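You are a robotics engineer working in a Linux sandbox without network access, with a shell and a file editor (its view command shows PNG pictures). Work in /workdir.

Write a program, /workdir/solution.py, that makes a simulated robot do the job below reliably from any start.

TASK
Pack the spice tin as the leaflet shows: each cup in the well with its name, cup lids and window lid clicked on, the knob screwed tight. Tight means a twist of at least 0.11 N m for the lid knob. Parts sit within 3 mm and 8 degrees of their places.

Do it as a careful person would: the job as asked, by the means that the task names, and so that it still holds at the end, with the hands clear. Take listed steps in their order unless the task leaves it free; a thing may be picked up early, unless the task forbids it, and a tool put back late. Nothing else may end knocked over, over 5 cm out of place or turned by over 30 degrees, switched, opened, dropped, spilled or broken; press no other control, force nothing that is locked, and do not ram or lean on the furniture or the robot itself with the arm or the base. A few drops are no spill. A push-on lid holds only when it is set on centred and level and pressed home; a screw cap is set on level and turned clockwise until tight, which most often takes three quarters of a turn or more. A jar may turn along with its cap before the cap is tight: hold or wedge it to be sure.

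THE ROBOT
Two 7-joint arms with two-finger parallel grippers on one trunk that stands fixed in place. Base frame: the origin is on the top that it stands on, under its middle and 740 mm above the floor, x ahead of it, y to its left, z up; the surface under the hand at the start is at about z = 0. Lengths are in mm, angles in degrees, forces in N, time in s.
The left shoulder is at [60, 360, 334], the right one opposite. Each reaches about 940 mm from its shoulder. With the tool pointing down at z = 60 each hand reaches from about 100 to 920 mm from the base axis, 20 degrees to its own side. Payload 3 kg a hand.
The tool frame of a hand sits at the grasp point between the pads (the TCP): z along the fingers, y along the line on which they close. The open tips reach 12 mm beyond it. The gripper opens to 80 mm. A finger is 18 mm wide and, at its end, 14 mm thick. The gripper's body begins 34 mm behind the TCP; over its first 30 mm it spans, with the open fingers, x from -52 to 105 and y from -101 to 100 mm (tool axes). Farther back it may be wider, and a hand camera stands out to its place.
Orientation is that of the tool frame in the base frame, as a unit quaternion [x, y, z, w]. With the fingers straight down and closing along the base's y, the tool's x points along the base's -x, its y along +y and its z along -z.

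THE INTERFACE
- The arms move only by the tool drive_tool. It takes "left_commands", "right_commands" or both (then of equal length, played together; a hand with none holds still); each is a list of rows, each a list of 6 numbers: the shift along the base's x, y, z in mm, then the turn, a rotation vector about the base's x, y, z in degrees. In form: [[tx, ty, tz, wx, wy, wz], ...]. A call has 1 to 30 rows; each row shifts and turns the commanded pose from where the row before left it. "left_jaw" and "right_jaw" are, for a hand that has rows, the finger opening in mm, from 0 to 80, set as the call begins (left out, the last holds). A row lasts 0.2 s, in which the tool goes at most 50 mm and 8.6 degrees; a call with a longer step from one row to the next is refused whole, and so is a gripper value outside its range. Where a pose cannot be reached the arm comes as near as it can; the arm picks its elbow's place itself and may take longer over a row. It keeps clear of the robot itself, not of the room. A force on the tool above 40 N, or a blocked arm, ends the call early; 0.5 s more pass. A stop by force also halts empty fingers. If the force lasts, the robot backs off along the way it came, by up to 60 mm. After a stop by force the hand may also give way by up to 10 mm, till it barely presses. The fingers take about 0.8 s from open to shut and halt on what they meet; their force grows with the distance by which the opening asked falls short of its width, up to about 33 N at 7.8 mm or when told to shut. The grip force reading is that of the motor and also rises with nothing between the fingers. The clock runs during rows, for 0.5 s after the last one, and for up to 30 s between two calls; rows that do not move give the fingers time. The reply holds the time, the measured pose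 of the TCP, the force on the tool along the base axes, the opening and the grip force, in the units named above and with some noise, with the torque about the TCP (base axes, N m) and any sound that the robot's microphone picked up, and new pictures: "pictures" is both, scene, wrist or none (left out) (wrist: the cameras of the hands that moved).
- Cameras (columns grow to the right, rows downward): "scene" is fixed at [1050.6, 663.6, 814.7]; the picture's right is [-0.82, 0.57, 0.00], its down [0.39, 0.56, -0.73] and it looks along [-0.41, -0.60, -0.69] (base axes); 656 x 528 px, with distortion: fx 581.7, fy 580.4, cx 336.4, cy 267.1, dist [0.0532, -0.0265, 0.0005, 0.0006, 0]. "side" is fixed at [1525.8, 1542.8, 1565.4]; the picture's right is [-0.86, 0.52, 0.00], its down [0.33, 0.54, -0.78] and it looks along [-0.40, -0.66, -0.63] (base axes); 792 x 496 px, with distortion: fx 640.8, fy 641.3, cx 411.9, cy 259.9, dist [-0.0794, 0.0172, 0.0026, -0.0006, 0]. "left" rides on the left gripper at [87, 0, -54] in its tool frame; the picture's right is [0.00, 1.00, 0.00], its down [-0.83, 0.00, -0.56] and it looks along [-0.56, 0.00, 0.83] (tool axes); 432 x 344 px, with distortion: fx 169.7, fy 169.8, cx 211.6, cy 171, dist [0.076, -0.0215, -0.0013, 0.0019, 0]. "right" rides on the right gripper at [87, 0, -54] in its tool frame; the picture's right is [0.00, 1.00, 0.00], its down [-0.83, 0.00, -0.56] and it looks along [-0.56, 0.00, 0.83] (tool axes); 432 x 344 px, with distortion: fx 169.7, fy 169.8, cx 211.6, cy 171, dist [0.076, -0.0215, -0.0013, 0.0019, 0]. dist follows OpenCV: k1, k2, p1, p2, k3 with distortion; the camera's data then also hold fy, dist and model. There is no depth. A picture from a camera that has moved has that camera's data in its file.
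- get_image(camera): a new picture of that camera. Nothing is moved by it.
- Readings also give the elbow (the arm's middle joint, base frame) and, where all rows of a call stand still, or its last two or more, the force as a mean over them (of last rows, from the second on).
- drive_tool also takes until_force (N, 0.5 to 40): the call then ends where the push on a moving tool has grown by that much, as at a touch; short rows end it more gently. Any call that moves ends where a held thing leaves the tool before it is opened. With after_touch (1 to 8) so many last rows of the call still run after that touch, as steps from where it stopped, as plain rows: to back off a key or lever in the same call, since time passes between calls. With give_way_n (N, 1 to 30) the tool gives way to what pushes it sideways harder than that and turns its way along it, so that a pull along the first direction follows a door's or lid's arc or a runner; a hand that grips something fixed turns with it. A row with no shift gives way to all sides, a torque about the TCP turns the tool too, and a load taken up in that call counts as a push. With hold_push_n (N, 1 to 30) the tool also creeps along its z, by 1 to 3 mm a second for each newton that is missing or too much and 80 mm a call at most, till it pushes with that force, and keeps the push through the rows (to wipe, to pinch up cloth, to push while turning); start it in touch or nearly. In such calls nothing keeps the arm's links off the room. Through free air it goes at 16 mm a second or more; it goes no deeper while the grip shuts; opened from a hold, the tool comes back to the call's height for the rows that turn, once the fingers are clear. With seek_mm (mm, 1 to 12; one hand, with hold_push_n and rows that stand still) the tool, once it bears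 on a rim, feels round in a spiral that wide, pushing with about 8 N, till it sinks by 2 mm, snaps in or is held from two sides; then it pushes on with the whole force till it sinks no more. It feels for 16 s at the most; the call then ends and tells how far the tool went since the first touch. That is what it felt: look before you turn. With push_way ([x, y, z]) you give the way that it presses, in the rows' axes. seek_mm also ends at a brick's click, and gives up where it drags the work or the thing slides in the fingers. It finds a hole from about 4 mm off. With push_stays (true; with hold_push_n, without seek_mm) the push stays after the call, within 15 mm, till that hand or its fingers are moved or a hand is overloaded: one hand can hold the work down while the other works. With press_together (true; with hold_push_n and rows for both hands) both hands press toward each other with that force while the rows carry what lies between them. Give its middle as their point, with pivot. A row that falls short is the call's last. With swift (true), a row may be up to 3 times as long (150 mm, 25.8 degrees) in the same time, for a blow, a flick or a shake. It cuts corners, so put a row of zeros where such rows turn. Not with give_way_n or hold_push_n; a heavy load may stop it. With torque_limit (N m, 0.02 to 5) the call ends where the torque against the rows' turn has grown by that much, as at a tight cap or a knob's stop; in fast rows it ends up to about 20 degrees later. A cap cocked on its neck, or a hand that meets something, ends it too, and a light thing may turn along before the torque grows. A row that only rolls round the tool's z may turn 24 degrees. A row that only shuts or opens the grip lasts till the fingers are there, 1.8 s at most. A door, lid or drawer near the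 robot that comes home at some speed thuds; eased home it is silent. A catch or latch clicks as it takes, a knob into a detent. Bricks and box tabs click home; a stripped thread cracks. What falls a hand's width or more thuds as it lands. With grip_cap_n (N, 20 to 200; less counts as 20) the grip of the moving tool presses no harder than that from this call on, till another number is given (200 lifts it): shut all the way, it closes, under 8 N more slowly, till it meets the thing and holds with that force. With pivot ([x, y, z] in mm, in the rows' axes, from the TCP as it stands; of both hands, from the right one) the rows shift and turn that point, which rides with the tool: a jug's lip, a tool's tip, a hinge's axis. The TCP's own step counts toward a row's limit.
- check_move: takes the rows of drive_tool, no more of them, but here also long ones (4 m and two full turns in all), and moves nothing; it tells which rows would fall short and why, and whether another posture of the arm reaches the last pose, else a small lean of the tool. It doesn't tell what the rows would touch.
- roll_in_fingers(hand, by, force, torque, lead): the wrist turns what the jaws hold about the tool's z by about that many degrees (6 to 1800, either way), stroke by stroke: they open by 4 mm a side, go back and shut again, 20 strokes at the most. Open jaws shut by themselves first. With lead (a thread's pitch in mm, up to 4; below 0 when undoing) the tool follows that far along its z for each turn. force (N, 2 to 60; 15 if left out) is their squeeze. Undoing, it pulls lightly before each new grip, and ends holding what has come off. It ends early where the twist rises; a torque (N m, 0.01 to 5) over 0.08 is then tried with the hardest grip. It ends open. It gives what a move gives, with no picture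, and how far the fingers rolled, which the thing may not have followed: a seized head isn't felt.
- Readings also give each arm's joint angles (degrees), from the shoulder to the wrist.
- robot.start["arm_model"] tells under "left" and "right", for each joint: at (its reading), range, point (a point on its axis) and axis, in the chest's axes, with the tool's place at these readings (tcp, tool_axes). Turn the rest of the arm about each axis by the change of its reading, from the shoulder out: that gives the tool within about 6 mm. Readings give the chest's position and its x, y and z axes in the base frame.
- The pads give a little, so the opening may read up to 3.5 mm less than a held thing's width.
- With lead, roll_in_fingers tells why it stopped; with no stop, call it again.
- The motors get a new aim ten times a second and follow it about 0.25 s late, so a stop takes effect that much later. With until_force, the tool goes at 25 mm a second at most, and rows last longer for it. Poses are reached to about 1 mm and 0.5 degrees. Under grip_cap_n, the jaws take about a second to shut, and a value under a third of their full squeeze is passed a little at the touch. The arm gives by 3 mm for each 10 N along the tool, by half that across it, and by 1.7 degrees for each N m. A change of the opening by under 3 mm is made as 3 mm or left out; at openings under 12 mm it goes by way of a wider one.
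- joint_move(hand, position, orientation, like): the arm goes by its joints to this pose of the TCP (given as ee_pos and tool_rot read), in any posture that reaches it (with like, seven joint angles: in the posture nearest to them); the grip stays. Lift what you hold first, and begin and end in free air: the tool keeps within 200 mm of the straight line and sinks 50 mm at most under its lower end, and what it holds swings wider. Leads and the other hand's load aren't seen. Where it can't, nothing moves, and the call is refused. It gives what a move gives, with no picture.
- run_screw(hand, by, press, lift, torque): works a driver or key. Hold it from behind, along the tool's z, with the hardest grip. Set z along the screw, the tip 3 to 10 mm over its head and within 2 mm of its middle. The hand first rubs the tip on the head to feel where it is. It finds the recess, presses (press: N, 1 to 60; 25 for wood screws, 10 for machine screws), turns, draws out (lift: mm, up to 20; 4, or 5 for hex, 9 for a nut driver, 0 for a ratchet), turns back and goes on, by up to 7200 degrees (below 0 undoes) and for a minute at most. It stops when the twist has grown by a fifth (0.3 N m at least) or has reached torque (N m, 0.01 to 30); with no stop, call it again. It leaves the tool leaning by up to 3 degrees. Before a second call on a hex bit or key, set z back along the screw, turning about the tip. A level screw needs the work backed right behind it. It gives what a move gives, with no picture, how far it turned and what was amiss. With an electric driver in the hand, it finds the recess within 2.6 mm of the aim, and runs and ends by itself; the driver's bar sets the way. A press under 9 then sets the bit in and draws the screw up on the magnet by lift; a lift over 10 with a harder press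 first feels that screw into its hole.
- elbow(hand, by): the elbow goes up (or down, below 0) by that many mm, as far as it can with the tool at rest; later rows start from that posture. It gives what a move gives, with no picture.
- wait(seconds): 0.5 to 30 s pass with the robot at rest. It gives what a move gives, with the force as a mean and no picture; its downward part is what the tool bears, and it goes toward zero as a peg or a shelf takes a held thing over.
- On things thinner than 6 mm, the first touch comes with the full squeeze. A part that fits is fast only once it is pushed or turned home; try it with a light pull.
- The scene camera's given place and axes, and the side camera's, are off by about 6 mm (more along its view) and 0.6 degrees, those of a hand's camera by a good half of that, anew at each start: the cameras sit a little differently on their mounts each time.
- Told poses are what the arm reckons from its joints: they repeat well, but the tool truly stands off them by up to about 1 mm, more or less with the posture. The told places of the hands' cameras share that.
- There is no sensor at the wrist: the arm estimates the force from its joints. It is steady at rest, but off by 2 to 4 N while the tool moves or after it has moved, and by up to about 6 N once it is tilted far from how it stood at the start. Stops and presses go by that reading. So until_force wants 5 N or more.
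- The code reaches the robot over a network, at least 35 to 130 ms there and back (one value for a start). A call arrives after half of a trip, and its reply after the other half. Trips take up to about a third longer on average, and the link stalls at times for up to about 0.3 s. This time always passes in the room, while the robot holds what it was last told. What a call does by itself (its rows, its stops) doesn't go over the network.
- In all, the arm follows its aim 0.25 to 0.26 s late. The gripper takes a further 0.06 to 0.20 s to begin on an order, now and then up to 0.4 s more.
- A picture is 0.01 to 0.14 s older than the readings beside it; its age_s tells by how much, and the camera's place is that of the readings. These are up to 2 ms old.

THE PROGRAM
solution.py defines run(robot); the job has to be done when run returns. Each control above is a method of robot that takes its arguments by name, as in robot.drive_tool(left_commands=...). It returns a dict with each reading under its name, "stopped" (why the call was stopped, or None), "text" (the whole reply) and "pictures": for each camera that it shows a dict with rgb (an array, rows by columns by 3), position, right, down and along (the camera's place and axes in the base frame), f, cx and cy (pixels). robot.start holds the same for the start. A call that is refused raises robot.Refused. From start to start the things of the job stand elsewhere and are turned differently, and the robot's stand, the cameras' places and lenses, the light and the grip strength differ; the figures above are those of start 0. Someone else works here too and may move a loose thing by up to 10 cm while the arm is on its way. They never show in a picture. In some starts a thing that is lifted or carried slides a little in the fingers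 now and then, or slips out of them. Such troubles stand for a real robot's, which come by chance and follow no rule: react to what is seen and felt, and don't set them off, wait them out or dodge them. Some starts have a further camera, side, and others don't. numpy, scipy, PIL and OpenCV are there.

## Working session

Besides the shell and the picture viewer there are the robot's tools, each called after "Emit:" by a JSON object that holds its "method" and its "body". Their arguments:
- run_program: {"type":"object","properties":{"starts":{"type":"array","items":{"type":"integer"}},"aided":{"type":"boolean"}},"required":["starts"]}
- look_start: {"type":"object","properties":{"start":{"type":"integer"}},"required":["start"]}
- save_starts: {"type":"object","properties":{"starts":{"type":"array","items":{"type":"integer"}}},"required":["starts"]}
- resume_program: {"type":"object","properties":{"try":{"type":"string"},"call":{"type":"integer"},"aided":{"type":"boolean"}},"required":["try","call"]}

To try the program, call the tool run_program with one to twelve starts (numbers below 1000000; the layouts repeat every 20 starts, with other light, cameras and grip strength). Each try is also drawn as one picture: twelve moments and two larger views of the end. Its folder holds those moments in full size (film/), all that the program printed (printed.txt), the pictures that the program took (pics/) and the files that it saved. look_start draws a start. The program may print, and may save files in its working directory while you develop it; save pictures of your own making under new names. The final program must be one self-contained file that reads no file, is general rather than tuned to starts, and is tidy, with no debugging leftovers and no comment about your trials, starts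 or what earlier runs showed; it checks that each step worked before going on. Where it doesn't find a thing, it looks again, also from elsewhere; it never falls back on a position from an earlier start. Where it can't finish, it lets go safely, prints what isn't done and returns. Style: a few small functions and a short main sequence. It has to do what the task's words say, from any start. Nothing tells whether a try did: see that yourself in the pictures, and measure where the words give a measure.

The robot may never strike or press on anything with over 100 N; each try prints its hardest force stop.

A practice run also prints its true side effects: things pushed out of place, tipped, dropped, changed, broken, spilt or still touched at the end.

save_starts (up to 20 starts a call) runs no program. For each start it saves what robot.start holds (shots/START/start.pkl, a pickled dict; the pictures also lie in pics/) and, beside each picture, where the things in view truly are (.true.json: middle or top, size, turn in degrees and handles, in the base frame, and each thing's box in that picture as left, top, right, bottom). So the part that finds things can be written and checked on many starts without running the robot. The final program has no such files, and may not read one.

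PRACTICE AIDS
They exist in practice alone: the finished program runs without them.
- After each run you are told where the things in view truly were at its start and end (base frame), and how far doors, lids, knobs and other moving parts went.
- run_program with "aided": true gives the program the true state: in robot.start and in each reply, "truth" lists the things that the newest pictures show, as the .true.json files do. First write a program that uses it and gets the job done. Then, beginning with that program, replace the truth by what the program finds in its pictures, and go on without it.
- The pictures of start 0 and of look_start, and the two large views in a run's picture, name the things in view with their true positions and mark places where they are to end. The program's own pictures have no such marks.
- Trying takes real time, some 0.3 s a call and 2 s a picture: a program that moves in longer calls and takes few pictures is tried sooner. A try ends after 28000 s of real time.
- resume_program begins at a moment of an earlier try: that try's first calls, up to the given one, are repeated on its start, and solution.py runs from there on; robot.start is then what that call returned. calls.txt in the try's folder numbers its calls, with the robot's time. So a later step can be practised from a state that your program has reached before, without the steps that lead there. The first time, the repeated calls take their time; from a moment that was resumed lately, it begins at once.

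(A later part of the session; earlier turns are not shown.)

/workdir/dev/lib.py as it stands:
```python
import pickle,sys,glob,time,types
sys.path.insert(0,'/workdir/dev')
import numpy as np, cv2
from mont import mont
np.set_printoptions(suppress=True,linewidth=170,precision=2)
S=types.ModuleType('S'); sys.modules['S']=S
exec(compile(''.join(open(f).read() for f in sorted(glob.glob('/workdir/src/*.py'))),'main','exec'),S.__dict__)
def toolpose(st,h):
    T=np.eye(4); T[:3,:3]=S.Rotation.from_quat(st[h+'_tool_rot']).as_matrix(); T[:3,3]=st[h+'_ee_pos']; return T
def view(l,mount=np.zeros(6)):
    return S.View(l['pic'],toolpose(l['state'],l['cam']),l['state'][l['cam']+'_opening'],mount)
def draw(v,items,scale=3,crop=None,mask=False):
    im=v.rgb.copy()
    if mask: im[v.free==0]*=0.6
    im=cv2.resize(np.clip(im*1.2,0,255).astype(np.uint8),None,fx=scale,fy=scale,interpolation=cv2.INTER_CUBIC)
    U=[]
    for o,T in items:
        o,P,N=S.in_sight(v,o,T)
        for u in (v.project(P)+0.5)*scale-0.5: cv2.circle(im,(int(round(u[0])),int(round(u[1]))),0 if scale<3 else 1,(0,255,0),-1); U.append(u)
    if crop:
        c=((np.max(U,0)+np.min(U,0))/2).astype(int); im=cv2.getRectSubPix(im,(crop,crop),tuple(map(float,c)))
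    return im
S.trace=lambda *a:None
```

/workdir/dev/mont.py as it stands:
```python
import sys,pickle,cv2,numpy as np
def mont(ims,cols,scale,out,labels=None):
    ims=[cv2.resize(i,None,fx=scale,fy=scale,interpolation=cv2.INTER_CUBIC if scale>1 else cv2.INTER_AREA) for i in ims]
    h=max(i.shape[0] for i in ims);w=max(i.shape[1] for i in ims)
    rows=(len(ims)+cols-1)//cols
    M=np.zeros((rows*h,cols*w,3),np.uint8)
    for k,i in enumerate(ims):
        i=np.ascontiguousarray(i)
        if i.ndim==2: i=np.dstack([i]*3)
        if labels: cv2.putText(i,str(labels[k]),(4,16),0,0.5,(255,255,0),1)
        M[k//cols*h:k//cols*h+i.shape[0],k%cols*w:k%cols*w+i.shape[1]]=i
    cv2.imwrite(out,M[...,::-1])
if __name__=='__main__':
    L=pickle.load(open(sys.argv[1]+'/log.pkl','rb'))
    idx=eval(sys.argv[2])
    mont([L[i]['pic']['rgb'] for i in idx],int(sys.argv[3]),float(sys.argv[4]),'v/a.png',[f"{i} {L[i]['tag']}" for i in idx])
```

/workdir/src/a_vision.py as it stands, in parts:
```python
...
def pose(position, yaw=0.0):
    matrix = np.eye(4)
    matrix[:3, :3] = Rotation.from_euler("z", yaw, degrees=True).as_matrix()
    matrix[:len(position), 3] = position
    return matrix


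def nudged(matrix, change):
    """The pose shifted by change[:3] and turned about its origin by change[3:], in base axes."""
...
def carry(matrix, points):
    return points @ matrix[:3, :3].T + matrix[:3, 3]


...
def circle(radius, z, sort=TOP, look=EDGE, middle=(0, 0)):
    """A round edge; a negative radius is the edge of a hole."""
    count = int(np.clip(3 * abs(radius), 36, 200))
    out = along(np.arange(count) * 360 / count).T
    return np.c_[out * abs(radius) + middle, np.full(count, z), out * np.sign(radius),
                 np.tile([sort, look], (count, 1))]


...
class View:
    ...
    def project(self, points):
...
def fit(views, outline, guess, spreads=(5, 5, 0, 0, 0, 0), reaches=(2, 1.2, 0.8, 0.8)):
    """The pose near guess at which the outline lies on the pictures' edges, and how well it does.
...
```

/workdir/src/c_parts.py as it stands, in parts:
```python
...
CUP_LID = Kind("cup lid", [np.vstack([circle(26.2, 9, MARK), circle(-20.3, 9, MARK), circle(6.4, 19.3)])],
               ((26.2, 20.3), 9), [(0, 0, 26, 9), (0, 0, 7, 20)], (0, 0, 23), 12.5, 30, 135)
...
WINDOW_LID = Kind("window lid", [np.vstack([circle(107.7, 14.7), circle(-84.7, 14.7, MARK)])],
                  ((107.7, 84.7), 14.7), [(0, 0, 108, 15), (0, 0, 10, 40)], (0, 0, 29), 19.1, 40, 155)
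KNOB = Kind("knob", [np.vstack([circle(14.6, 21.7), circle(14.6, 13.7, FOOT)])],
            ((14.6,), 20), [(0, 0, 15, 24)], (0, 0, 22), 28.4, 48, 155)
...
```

View /workdir/v/a.png

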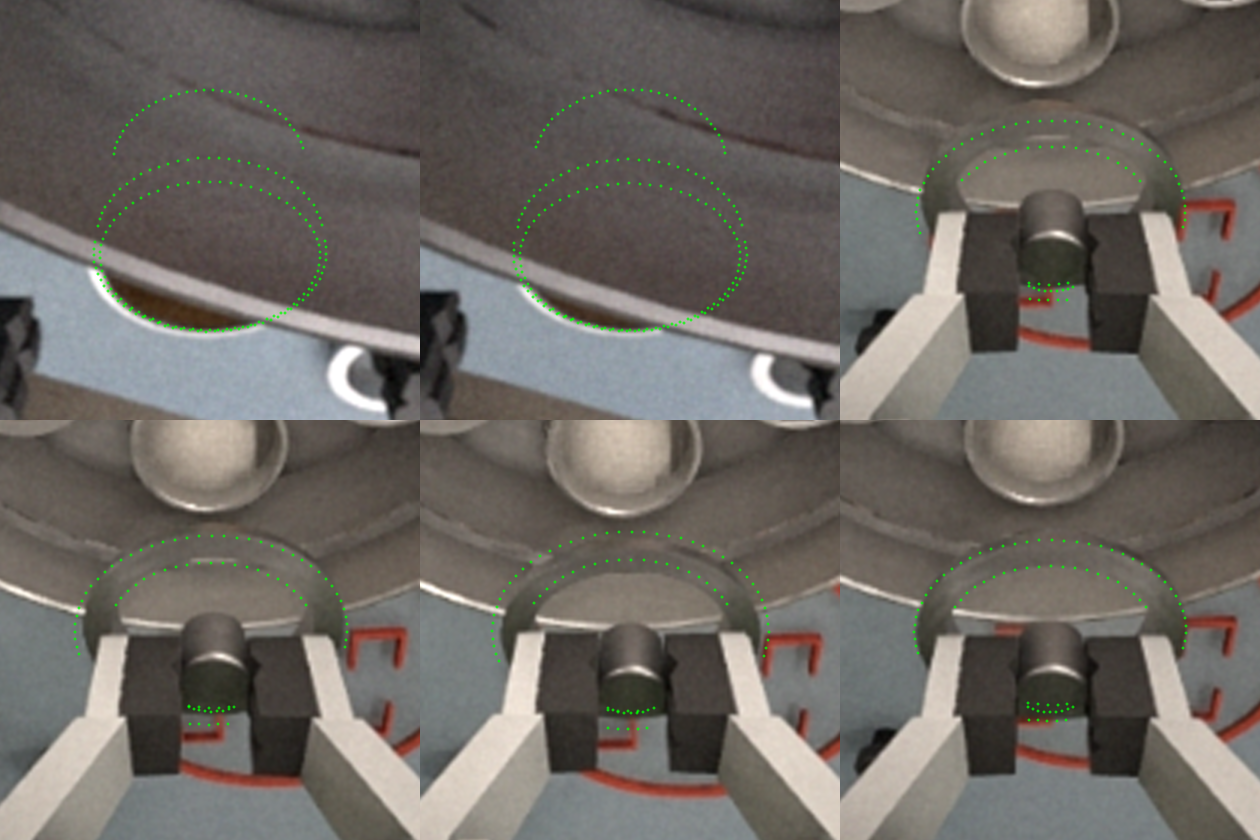

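```bash
cd /workdir && cat >> dev/lib.py <<'EOF'
def load(r): return pickle.load(open(f'/workdir/runs/{r}/log.pkl','rb'))
EOF
cat > dev/t.py <<'EOF'
from lib import *
ims=[]
L=load('022_start37')
for i in (100,103):
    l=L[i]; v=view(l,l['mount']); print(l['cam'],l['tin'][:2,3],l['packed']['window lid'][:3,3])
    T=S.pose([507.2,-90,72])
    for dx in (-3,0,3):
      for dy in (-3,0,3):
        W,q=S.fit([v],S.WINDOW_LID.outlines[0],S.nudged(T,[dx,dy,0])); print(i,dx,dy,W[:2,3],round(q,2))
    ims.append(draw(v,[(S.WINDOW_LID.outlines[0],l['tin']@l['packed']['window lid'])],1.5))
for i in (104,105):
    l=L[i]; v=view(l,l['mount']); 
    ims.append(draw(v,[(S.KNOB.outlines[0],S.pose([507.2,-90,72+26.8]))],5,400))
mont(ims,2,1,'v/a.png')
EOF
python3 dev/t.py; grep -n "window" -A14 runs/022_start37/trace.txt | cut -c1-150 | head -50
```

```text
right [504.41 -90.81] [ 0.01  0.02 72.  ]
100 -3 -3 [504.15 -90.69] 0.55
100 -3 0 [504.1 -90.6] 0.56
100 -3 3 [506.16 -89.77] 0.81
100 0 -3 [506.17 -89.77] 0.81
100 0 0 [506.17 -89.77] 0.81
100 0 3 [506.17 -89.77] 0.81
100 3 -3 [506.16 -89.77] 0.81
100 3 0 [506.17 -89.77] 0.81
100 3 3 [506.17 -89.77] 0.81
left [504.14 -90.65] [ 0.03  0.05 72.  ]
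103 -3 -3 [507.18 -89.92] 0.78
103 -3 0 [507.19 -89.91] 0.78
103 -3 3 [507.19 -89.91] 0.78
103 0 -3 [507.19 -89.92] 0.78
103 0 0 [507.19 -89.91] 0.78
103 0 3 [507.19 -89.91] 0.78
103 3 -3 [507.18 -89.92] 0.78
103 3 0 [507.19 -89.91] 0.78
103 3 3 [507.19 -89.91] 0.78
2:[25 p10 48s] survey [('cup lid', array([619., 361.]), 0.96), ('cup lid', array([527., 369.]), 0.94), ('cup lid', array([718., 118.]), 0.91), ('windo
3-[36 p15 68s] calibrated [ 3.   2.  -5.6 -0.   0.2  0.3] 0.8959402706486235 5
4:[47 p20 93s] survey [('cup lid', array([619., 361.]), 0.96), ('cup lid', array([527., 369.]), 0.94), ('cup lid', array([718., 118.]), 0.91), ('chill
5-[49 p21 98s]  fetch turmeric right yaw 20 plain True [ 692.3 -354.2] [(array([ 692. , -352.8]), 0.93)]
6-[52 p22 102s]   second [ 0.2 -0.2] 0.0 0.79
7-[57 p22 107s]   take turmeric [ 692.2 -352.9   40.5] short -0.1 [ 692.4 -352.3   40.4]
8-[58 p22 109s]   width 50.8
9-[63 p23 118s]   hold [-1.  -0.1  0.4] tilt 0.8 0.84
10-[63 p23 118s]   track (array([504.6, -92.5]), 82.5) 0.72
11-[69 p23 126s]   entry [-0.7 -0.2 11.4]
12-[70 p23 127s]   set [505.5 -92.   44. ] gap 0.3 [505.5 -91.4  49.8] -1.7 
13-[76 p25 135s]   inspect turmeric [0.5 1.6 1.2] rise 2.3 turn 0.0 1.0
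14-[78 p26 140s]  fetch chilli right yaw 0 plain True [ 520. -553.] [(array([ 520. , -552.5]), 0.91)]
15-[81 p27 144s]   second [-0.2 -0.2] 0.0 0.74
16-[83 p27 147s]   take chilli [ 519.7 -552.7   40.5] short -0.5 [ 519.5 -552.6   40. ]
17-[84 p27 148s]   width 51.1
18-[89 p28 160s]   hold [ 0.4 -0.  -0.2] tilt 0.5 0.86
--
212:[548 p93 847s]  fetch window lid left yaw -40 plain True [520.3 161.9] [(array([520.5, 162.3]), 0.76)]
213-[551 p94 851s]   second [-0.3  0.2] 0.0 0.91
214:[556 p94 857s]   take window lid [520.3 162.5  29. ] short -0.5 [521.  162.7  28.5]
215-[557 p94 859s]   width 19.2
216-[560 p95 865s]   hold [ 0.1 -0.  -0.3] tilt 0.3 0.82
217-[560 p95 865s]   track (array([506.2, -93.2]), 82.2) 0.58
218-[566 p95 872s]   entry [ 0.2  0.4 14.2]
219-[567 p95 875s]   set [506.5 -93.  100.8] gap 1.1 [506.8 -92.8 101.9] -1.9 
220-[568 p95 876s]    press [506.8 -92.8 101.8] 2.1 
221-[569 p95 876s]    press [506.8 -92.8 101.8] 4.5 
222-[570 p95 877s]    press [506.9 -92.9 101.7] 8.5 
223-[571 p95 878s]    press [507.  -93.  101.7] 10.8 
224-[572 p95 879s]    press [507.1 -93.1 101.6] 12.7 
225-[573 p95 880s]    press [506.8 -92.6 100.6] 16.6 snap
226-[579 p96 892s]  fetch knob right yaw 40 plain True [ 356.3 -396.7] [(array([ 357.1, -397. ]), 0.85)]
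227-[582 p97 896s]   second [0.  0.1] 0.0 0.95
228-[584 p97 899s]   take knob [ 357.1 -396.9   22. ] short 0.5 [ 357.4 -396.9   22.5]
```

View /workdir/v/a.png

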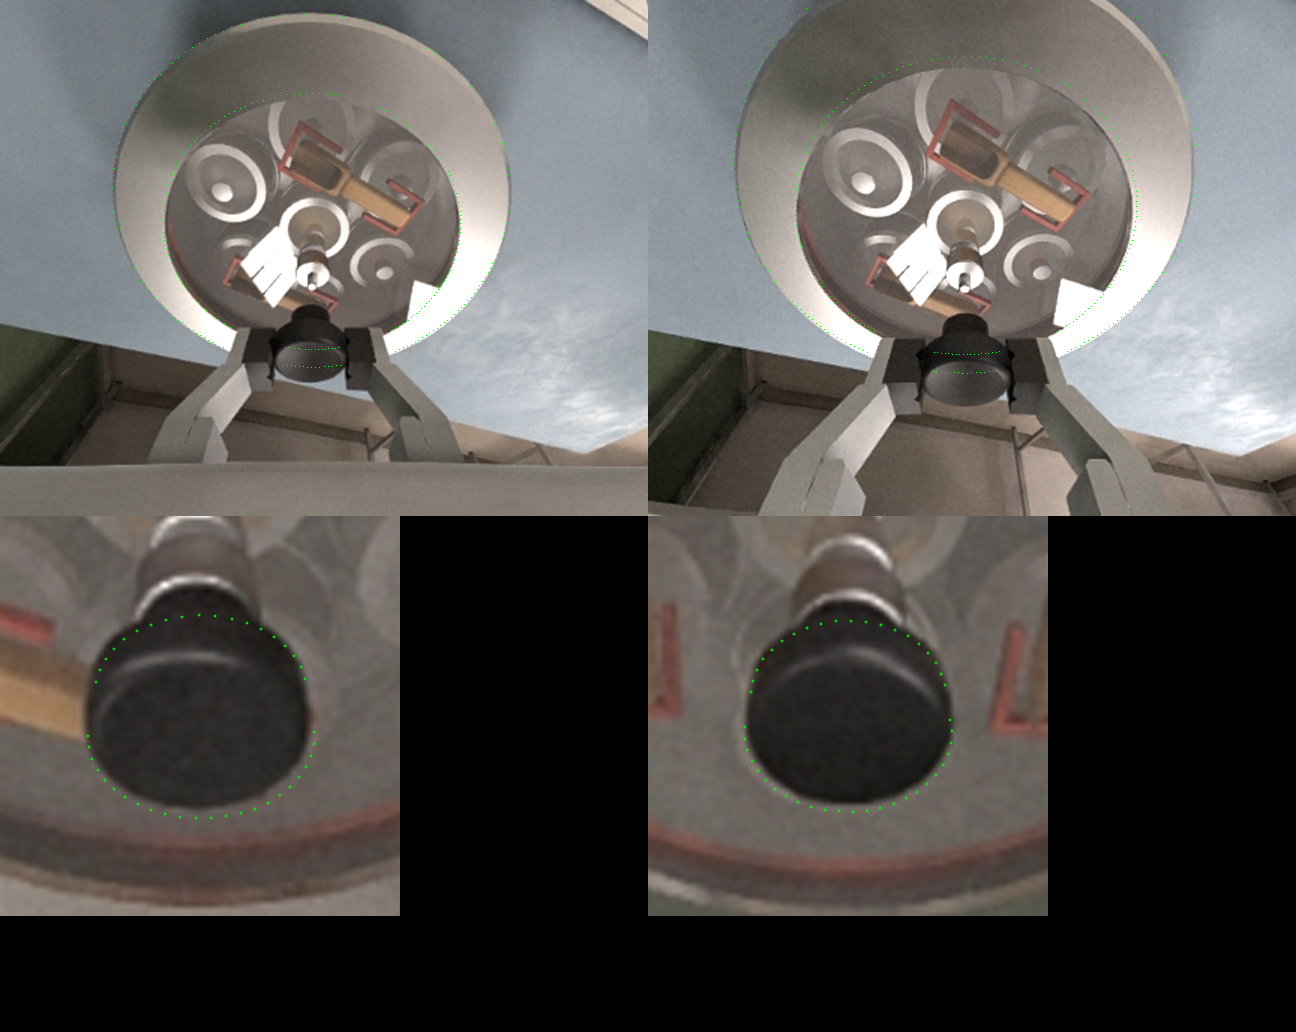

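```bash
cd /workdir && tail -22 runs/022_start36/trace.txt | grep "fetch\|set\|take" | cut -c1-160; cat > solution.py <<'EOF'
def run(robot):
    s = robot.start
    print(s["text"][:1500])
    r = robot.drive_tool(right_commands=[[0, 0, 0, 0, 0, 0]] * 3)
    print(r["right_ee_pos"], r["right_joint angles"], r["stopped"])
    print({k: [j["range"] for j in v["joints"]] for k, v in s.get("arm_model", {}).items()} if "arm_model" in s else "")
EOF
```

```text
[336 p70 507s]  fetch cumin lid left yaw -30 plain True [689.4 242.2] [(array([688.5, 242.2]), 0.85)]
[344 p71 516s]   take cup lid [688.4 242.3  23. ] short -0.7 [688.  242.3  22.3]
[355 p72 536s]   set [439.9 -95.7  56.5] gap 1.0 [440.6 -95.6  57.5] 2.1 
```

Emit:
{"method": "resume_program", "body": {"try": "022_start36", "call": 369}}

```text
start 36: the program crashed; ended at 558 s after 1 calls; force stops 0; side effects: none; picture: runs/023_start36/film.png
truly, at the start (base frame, mm): spice tin middle [520.0, -90.0, 41.0], turned 90.0 degrees; turmeric cup middle [741.0, -335.0, 18.0], turned -51.0 degrees; chilli cup middle [596.0, -609.0, 18.0], turned -16.0 degrees; mint cup middle [705.0, -254.0, 18.0], turned 88.0 degrees; cumin cup middle [707.0, -87.0, 18.0], turned 45.0 degrees; salt cup middle [720.0, -179.0, 18.0], turned 105.0 degrees; mustard cup middle [681.0, -428.0, 18.0], turned -49.0 degrees; rock salt cup middle [558.0, -503.0, 18.0], turned 68.0 degrees; inner lid middle [520.0, -335.0, 10.0], turned 90.0 degrees; spice scoop middle [649.0, -251.0, 7.0], turned 93.0 degrees; spice scoop middle [733.0, 361.0, 7.0], turned 114.0 degrees; cup lid middle [702.0, 5.0, 10.0], turned 91.0 degrees; cup lid middle [678.0, 79.0, 10.0], turned 17.0 degrees; cup lid middle [726.0,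 153.0, 10.0], turned 89.0 degrees; cup lid middle [689.0, 242.0, 10.0], turned 147.0 degrees; cup lid middle [666.0, 363.0, 10.0], turned 90.0 degrees
truly, at the end (base frame, mm): spice tin middle [497.0, -62.0, 41.0], turned 90.0 degrees; turmeric cup middle [498.0, -62.0, 22.0], turned -71.0 degrees; chilli cup middle [496.0, 4.0, 22.0], turned 145.0 degrees; mint cup middle [438.0, -30.0, 22.0], turned -152.0 degrees; cumin cup middle [439.0, -96.0, 22.0], turned -145.0 degrees; salt cup middle [497.0, -127.0, 22.0], turned 156.0 degrees; mustard cup middle [554.0, -94.0, 22.0], turned -99.0 degrees; rock salt cup middle [555.0, -28.0, 22.0], turned 99.0 degrees; inner lid middle [520.0, -335.0, 10.0], turned 90.0 degrees; spice scoop middle [649.0, -251.0, 7.0], turned 93.0 degrees; spice scoop middle [733.0, 361.0, 7.0], turned 114.0 degrees; cup lid middle [498.0, -62.0, 44.0], turned 91.0 degrees; cup lid middle [496.0, 4.0, 44.0], turned 122.0 degrees; cup lid middle [438.0, -30.0, 44.0], turned -80.0 degrees; cup lid middle [439.0, -96.0, 44.0], turned 26.0 degrees; cup lid middle [666.0, 363.0, 10.0], turned 90.0 degrees
time: 556.7
left_ee_pos: [470.1, 361.1, 330.7]
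left_tool_rot: [-0.002, 1.0, -0.002, 0.002]
left_contact_force: [0.2, -0.9, 0.3]
left_torque: [0.09, -0.07, 0.08]
left_opening: 23.2
left_grip_force: 0.0
left_joint angles: [-24.4, -26.0, 22.6, 143.4, 11.3, 61.1, -9.2]
left_elbow: [9.9, 302.1, 651.0]
right_ee_pos: [461.9, 213.9, 158.2]
right_tool_rot: [-0.636, 0.772, 0.0, 0.0]
right_contact_force: [0.4, -0.6, 0.3]
right_torque: [-0.12, 0.02, -0.02]
right_opening: 80.0
right_grip_force: 0.1
right_joint angles: [19.3, 48.7, 46.3, 88.1, -38.7, 60.3, -3.4]
right_elbow: [300.0, -213.0, 499.9]
right hand out of reach, approached as far as the arm can: row 1 (row 1: the arm would meet the other arm; short by 37.0 mm and 2.0 degrees)
right joints allow a turn about the tool's z of: [80.0, -20.0]
chest position: [0.2, 0.1, 334.0]
chest axes: [[1.0, 0.0, 0.0], [0.0, 1.0, 0.0], [0.0, 0.0, 1.0]]
[461.9, 213.9, 158.3] [19.3, 48.7, 46.3, 88.1, -38.6, 60.3, -3.4] None
Traceback (most recent call last):
  File "solution.py", line 6, in run
    print({k: [j["range"] for j in v["joints"]] for k, v in s.get("arm_model", {}).items()} if "arm_model" in s else "")
                                   ~^^^^^^^^^^
KeyError: 'joints'
```

```bash
cd /workdir && grep survey runs/022_start36/trace.txt | tail -1 | sed 's/array//g'; grep "fetch" runs/022_start36/trace.txt | cut -c1-110 | tail -5; python3 - <<'EOF'
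import pickle
s=pickle.load(open('/workdir/shots/0/start.pkl','rb'))
print(s['arm_model']['left'])
EOF
```

```text
[219 p55 341s] survey [('cup lid', ([302., 309.]), 0.93), ('cup lid', ([666., 362.]), 0.89), ('inner lid', ([ 520., -335.]), 0.88), ('window lid', ([520., 161.]), 0.88), ('cup lid', ([689., 240.]), 0.87), ('cup lid', ([702.,   4.]), 0.87), ('rock salt', ([ 559., -503.]), 0.8), ('cup lid', ([547., 354.]), 0.77), ('scoop', ([ 650., -251.]), 0.75), ('scoop', ([733., 361.]), 0.75), ('cup lid', ([678.,  78.]), 0.74), ('cup lid', ([726., 152.]), 0.71), ('knob', ([ 329., -498.]), 0.89), ('knob', ([ 638., -278.]), 0.55)]
[221 p56 344s]  fetch rock salt right yaw 0 plain True [ 559.4 -503.1] [(array([ 558.4, -503.6]), 0.89)]
[250 p61 389s]  fetch turmeric lid left yaw -30 plain True [701.7   3.6] [(array([701.7,   4.9]), 0.93)]
[278 p64 424s]  fetch chilli lid left yaw -40 plain True [678.2  79.2] [(array([678. ,  79.3]), 0.93)]
[307 p67 464s]  fetch mint lid left yaw -40 plain True [726.4 153.5] [(array([726.1, 153.7]), 0.93)]
[336 p70 507s]  fetch cumin lid left yaw -30 plain True [689.4 242.2] [(array([688.5, 242.2]), 0.85)]
{'at': [-7.07, -10.48, 24.95, 140.52, 5.77, 49.16, 13.74], 'range': [[-164.0, 164.0], [-99.0, 99.0], [-164.0, 164.0], [6.0, 174.0], [-164.0, 164.0], [-33.0, 179.0], [-209.0, 119.0]], 'point': [[60.0, 360.0, 0.0], [60.0, 360.0, 0.0], [3.0, 352.9, 310.8], [80.2, 327.4, 324.4], [412.6, 237.8, 135.3], [412.6, 237.8, 135.3], [498.1, 216.9, 28.3]], 'axis': [[0.0, 0.0, -1.0], [-0.123, 0.9924, 0.0], [0.1805, 0.0224, -0.9833], [0.3002, 0.9508, 0.0767], [-0.7349, 0.1792, 0.6541], [0.2375, 0.9714, 0.0007], [0.0, -0.0007, 1.0]], 'slides': [False, False, False, False, False, False, False], 'tcp': [498.1, 217.0, -71.7], 'tool_axes': [[-1.0, 0.0, 0.0], [0.0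, 1.0, 0.0007], [0.0, 0.0007, -1.0]]}
```

View /workdir/runs/022_start36/film.png

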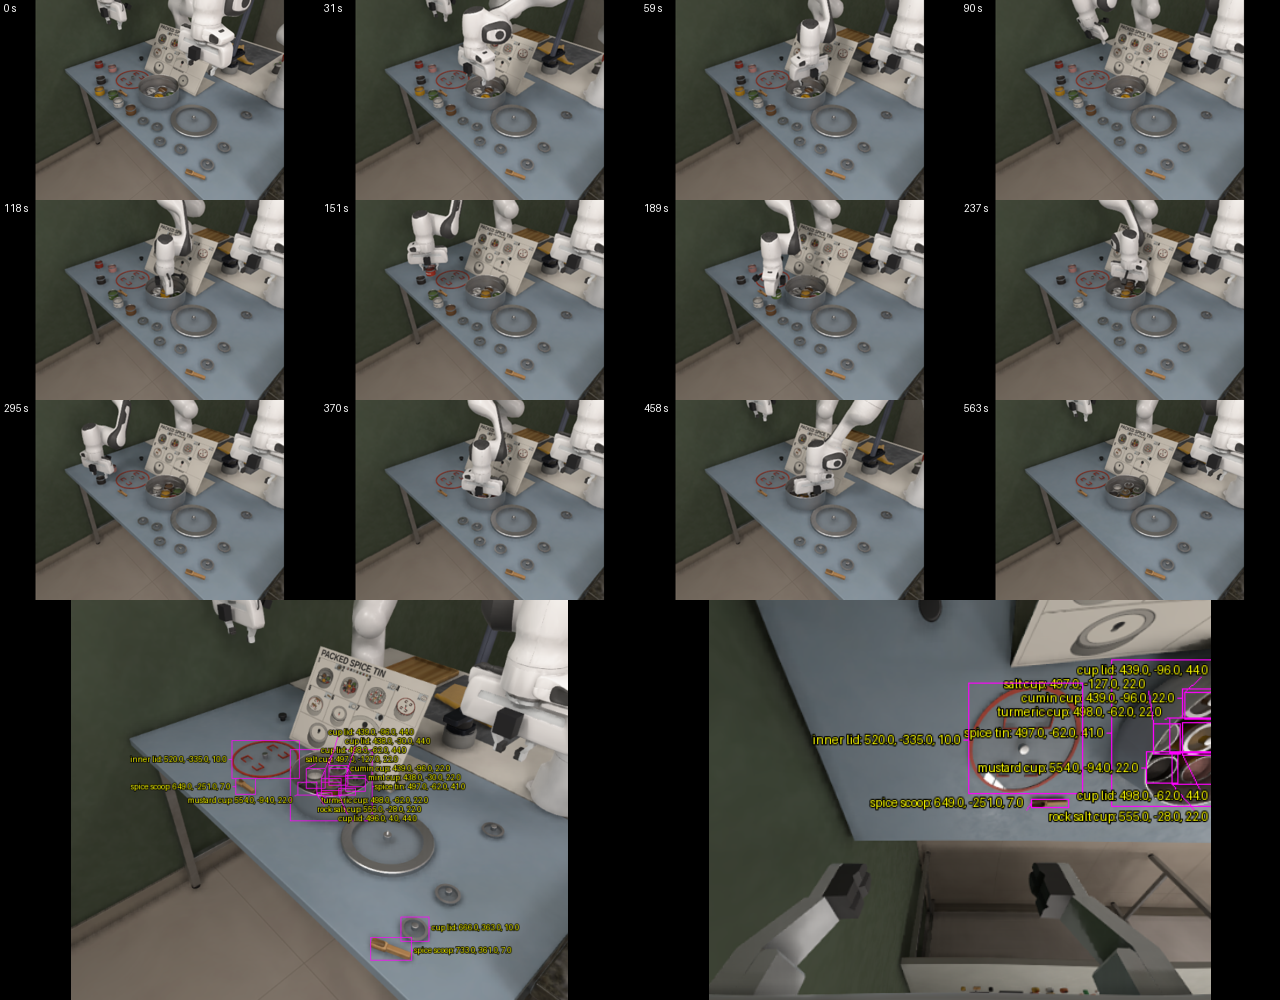

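```bash
cd /workdir && cat > dev/t.py <<'EOF'
from lib import *
ims=[]
o=np.vstack([S.circle(6.4,19.3,S.MARK),S.circle(6.4,9,S.FOOT),S.CUP_LID.outlines[0][:-36]])
for r in ('022_start34','022_start35','022_start37','022_start38'):
    L=load(r); idx=[i for i,l in enumerate(L) if l['held']=='cup lid']
    for i in (idx[0],idx[3]):
        l=L[i]; v=view(l,l['mount']); T=v.tool@l['grip']; v.free[:]=1
        c=v.project(S.carry(T,np.array([[0,0,12.]])))[0]
        im=draw(v,[(o,T)],6); ims.append(cv2.getRectSubPix(im,(340,440),(c[0]*6,c[1]*6-70)))
mont(ims,4,1,'v/a.png')
EOF
python3 dev/t.py
```

```text
(no output)
```

View /workdir/v/a.png

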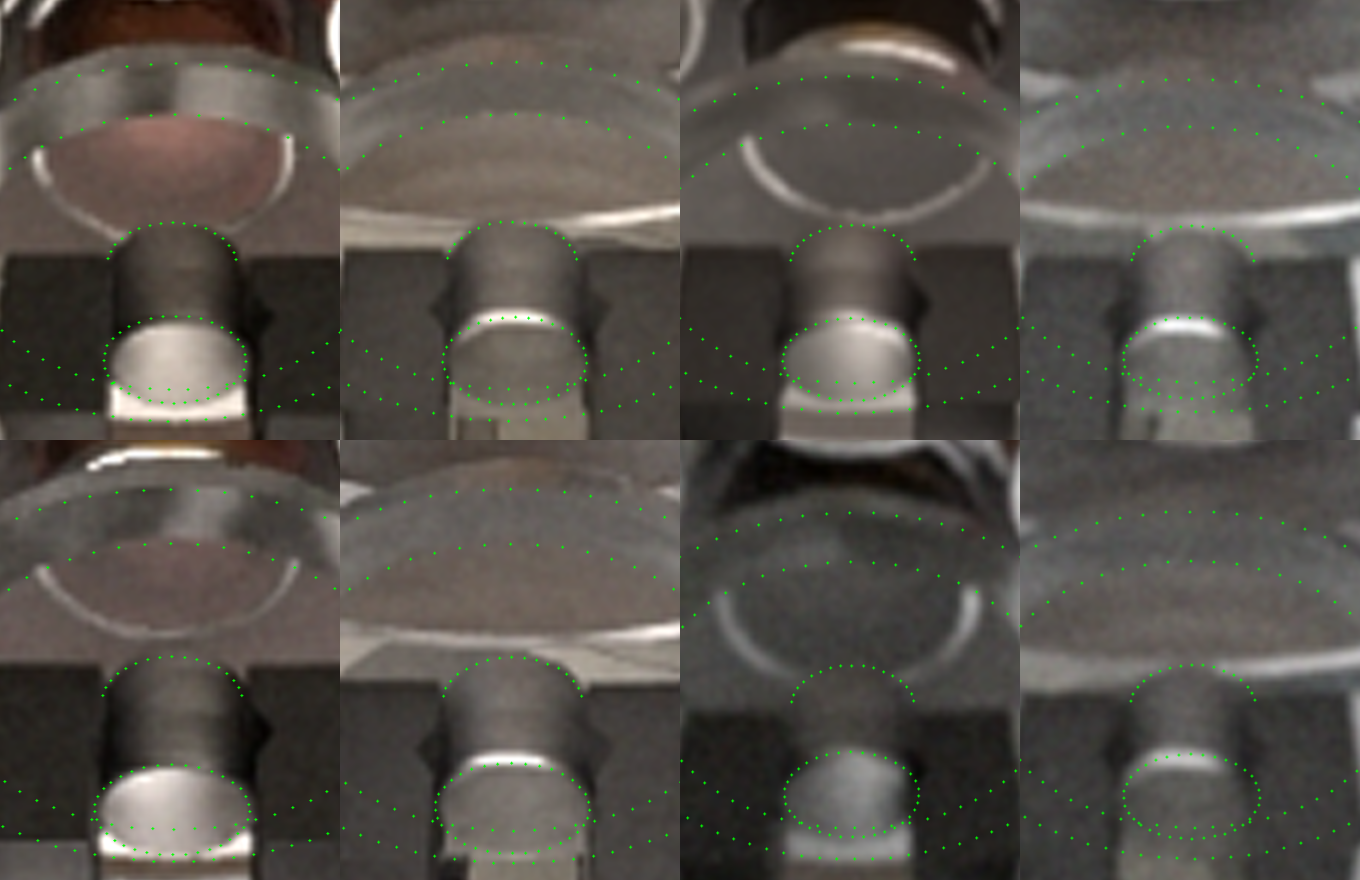

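```bash
cd /workdir && cat > dev/t.py <<'EOF'
from lib import *
base=S.CUP_LID.outlines[0]
def dense(r,z,sort):
    o=S.circle(30,z,sort); o[:,:2]*=r/30; return o
O={'old':base,'knob':np.vstack([base[:-36],dense(6.4,19.3,S.MARK),dense(6.3,9,S.FOOT)])}
R={k:[] for k in O}; SL={k:[] for k in O}
for r in ('022_start34','022_start35','022_start36','022_start37','022_start38'):
    L=load(r)
    for i,l in enumerate(L):
        if l['held']!='cup lid' or L[i-1]['held']: continue
        v=view(l,l['mount']); T=v.tool@l['grip']; row=''
        for k,o in O.items():
            W,q=S.fit([v],o,T,(3,0.1,0.7,0,1,0),(2.5,1.5,1,0.6)); d=(np.linalg.inv(T)@W)[:3,3]
            R[k].append([*d,q]); row+=f' {k} {d[[0,2]]} {q:.2f}'
            for s in ([3,0,0],[-3,0,0],[0,0,2.5],[3,0,2]):
                W2,q2=S.fit([v],o,T@S.pose(s),(3,0.1,0.7,0,1,0),(2.5,1.5,1,0.6)); SL[k].append([*(np.linalg.inv(W)@W2)[[0,2],3],q2-q])
        print(r[-2:],i,row)
for k in O:
    print(k,np.mean(R[k],0),np.std(R[k],0)); a=np.array(SL[k]).reshape(-1,4,3); print(np.sqrt((a**2).mean(0)))
EOF
python3 dev/t.py
```

```text
34 64  old [-0.19  0.31] 0.80 knob [-0.48  0.5 ] 0.82
34 67  old [ 0.68 -0.25] 0.64 knob [0.12 0.39] 0.62
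34 70  old [-0.08 -0.77] 0.73 knob [-0.02 -0.76] 0.71
34 73  old [-0.09 -0.03] 0.70 knob [ 0.47 -0.28] 0.63
34 76  old [-1.39  0.36] 0.45 knob [-0.89  0.18] 0.46
34 81  old [ 0.33 -0.15] 0.67 knob [-0.18  0.37] 0.52
34 84  old [-1.03  0.97] 0.63 knob [-0.88  1.03] 0.63
34 87  old [0.7  0.61] 0.77 knob [0.34 0.82] 0.80
35 67  old [-0.08 -0.03] 0.74 knob [-0.07 -0.07] 0.62
35 70  old [0.84 0.21] 0.57 knob [ 0.65 -0.09] 0.46
35 73  old [0.74 0.07] 0.70 knob [0.71 0.06] 0.73
35 76  old [ 0.46 -0.06] 0.37 knob [ 0.71 -0.26] 0.50
35 82  old [-0.44  0.15] 0.59 knob [-1.32  1.37] 0.60
35 88  old [0.64 0.24] 0.76 knob [0.46 0.26] 0.83
35 91  old [0.69 0.29] 0.80 knob [0.36 0.59] 0.83
36 63  old [ 0.44 -0.09] 0.71 knob [0.19 0.21] 0.76
36 66  old [0.07 0.23] 0.68 knob [-0.55  0.78] 0.67
36 69  old [-0.04  0.42] 0.62 knob [0.12 0.39] 0.67
36 72  old [0.09 0.14] 0.48 knob [ 0.92 -0.54] 0.61
37 58  old [-0.53  0.09] 0.76 knob [-1.29  0.85] 0.57
37 61  old [ 0.53 -0.11] 0.72 knob [0.1 0.3] 0.64
37 64  old [ 0.33 -0.  ] 0.78 knob [ 0.28 -0.01] 0.75
37 67  old [ 0.36 -0.42] 0.63 knob [ 0.56 -0.72] 0.62
37 70  old [ 0.43 -0.26] 0.66 knob [-1.11  1.08] 0.72
37 73  old [ 0.76 -0.46] 0.67 knob [ 0.81 -0.54] 0.63
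37 76  old [ 0.43 -0.15] 0.78 knob [ 0.2  -0.09] 0.68
38 65  old [-0.43  0.76] 0.71 knob [-0.37  0.79] 0.59
38 68  old [-0.45  0.23] 0.48 knob [-0.24 -0.12] 0.49
38 71  old [-0.8  0.4] 0.63 knob [-0.66  0.37] 0.65
38 74  old [-0.78  0.29] 0.42 knob [ 0.38 -0.22] 0.41
38 78  old [ 0.15 -0.34] 0.49 knob [-0.91  0.54] 0.42
38 81  old [-0.02  0.59] 0.60 knob [0.24 0.36] 0.59
38 84  old [-0.11  0.88] 0.75 knob [-0.65  1.38] 0.90
old [ 0.07 -0.02  0.13  0.65] [0.55 0.08 0.38 0.11]
[[0.99 0.24 0.11]
 [0.74 0.5  0.13]
 [1.2  1.67 0.14]
 [3.34 1.65 0.33]]
knob [-0.06 -0.02  0.27  0.64] [0.62 0.09 0.55 0.12]
[[0.71 0.63 0.07]
 [0.51 0.47 0.04]
 [1.35 1.59 0.11]
 [2.31 1.45 0.26]]
```

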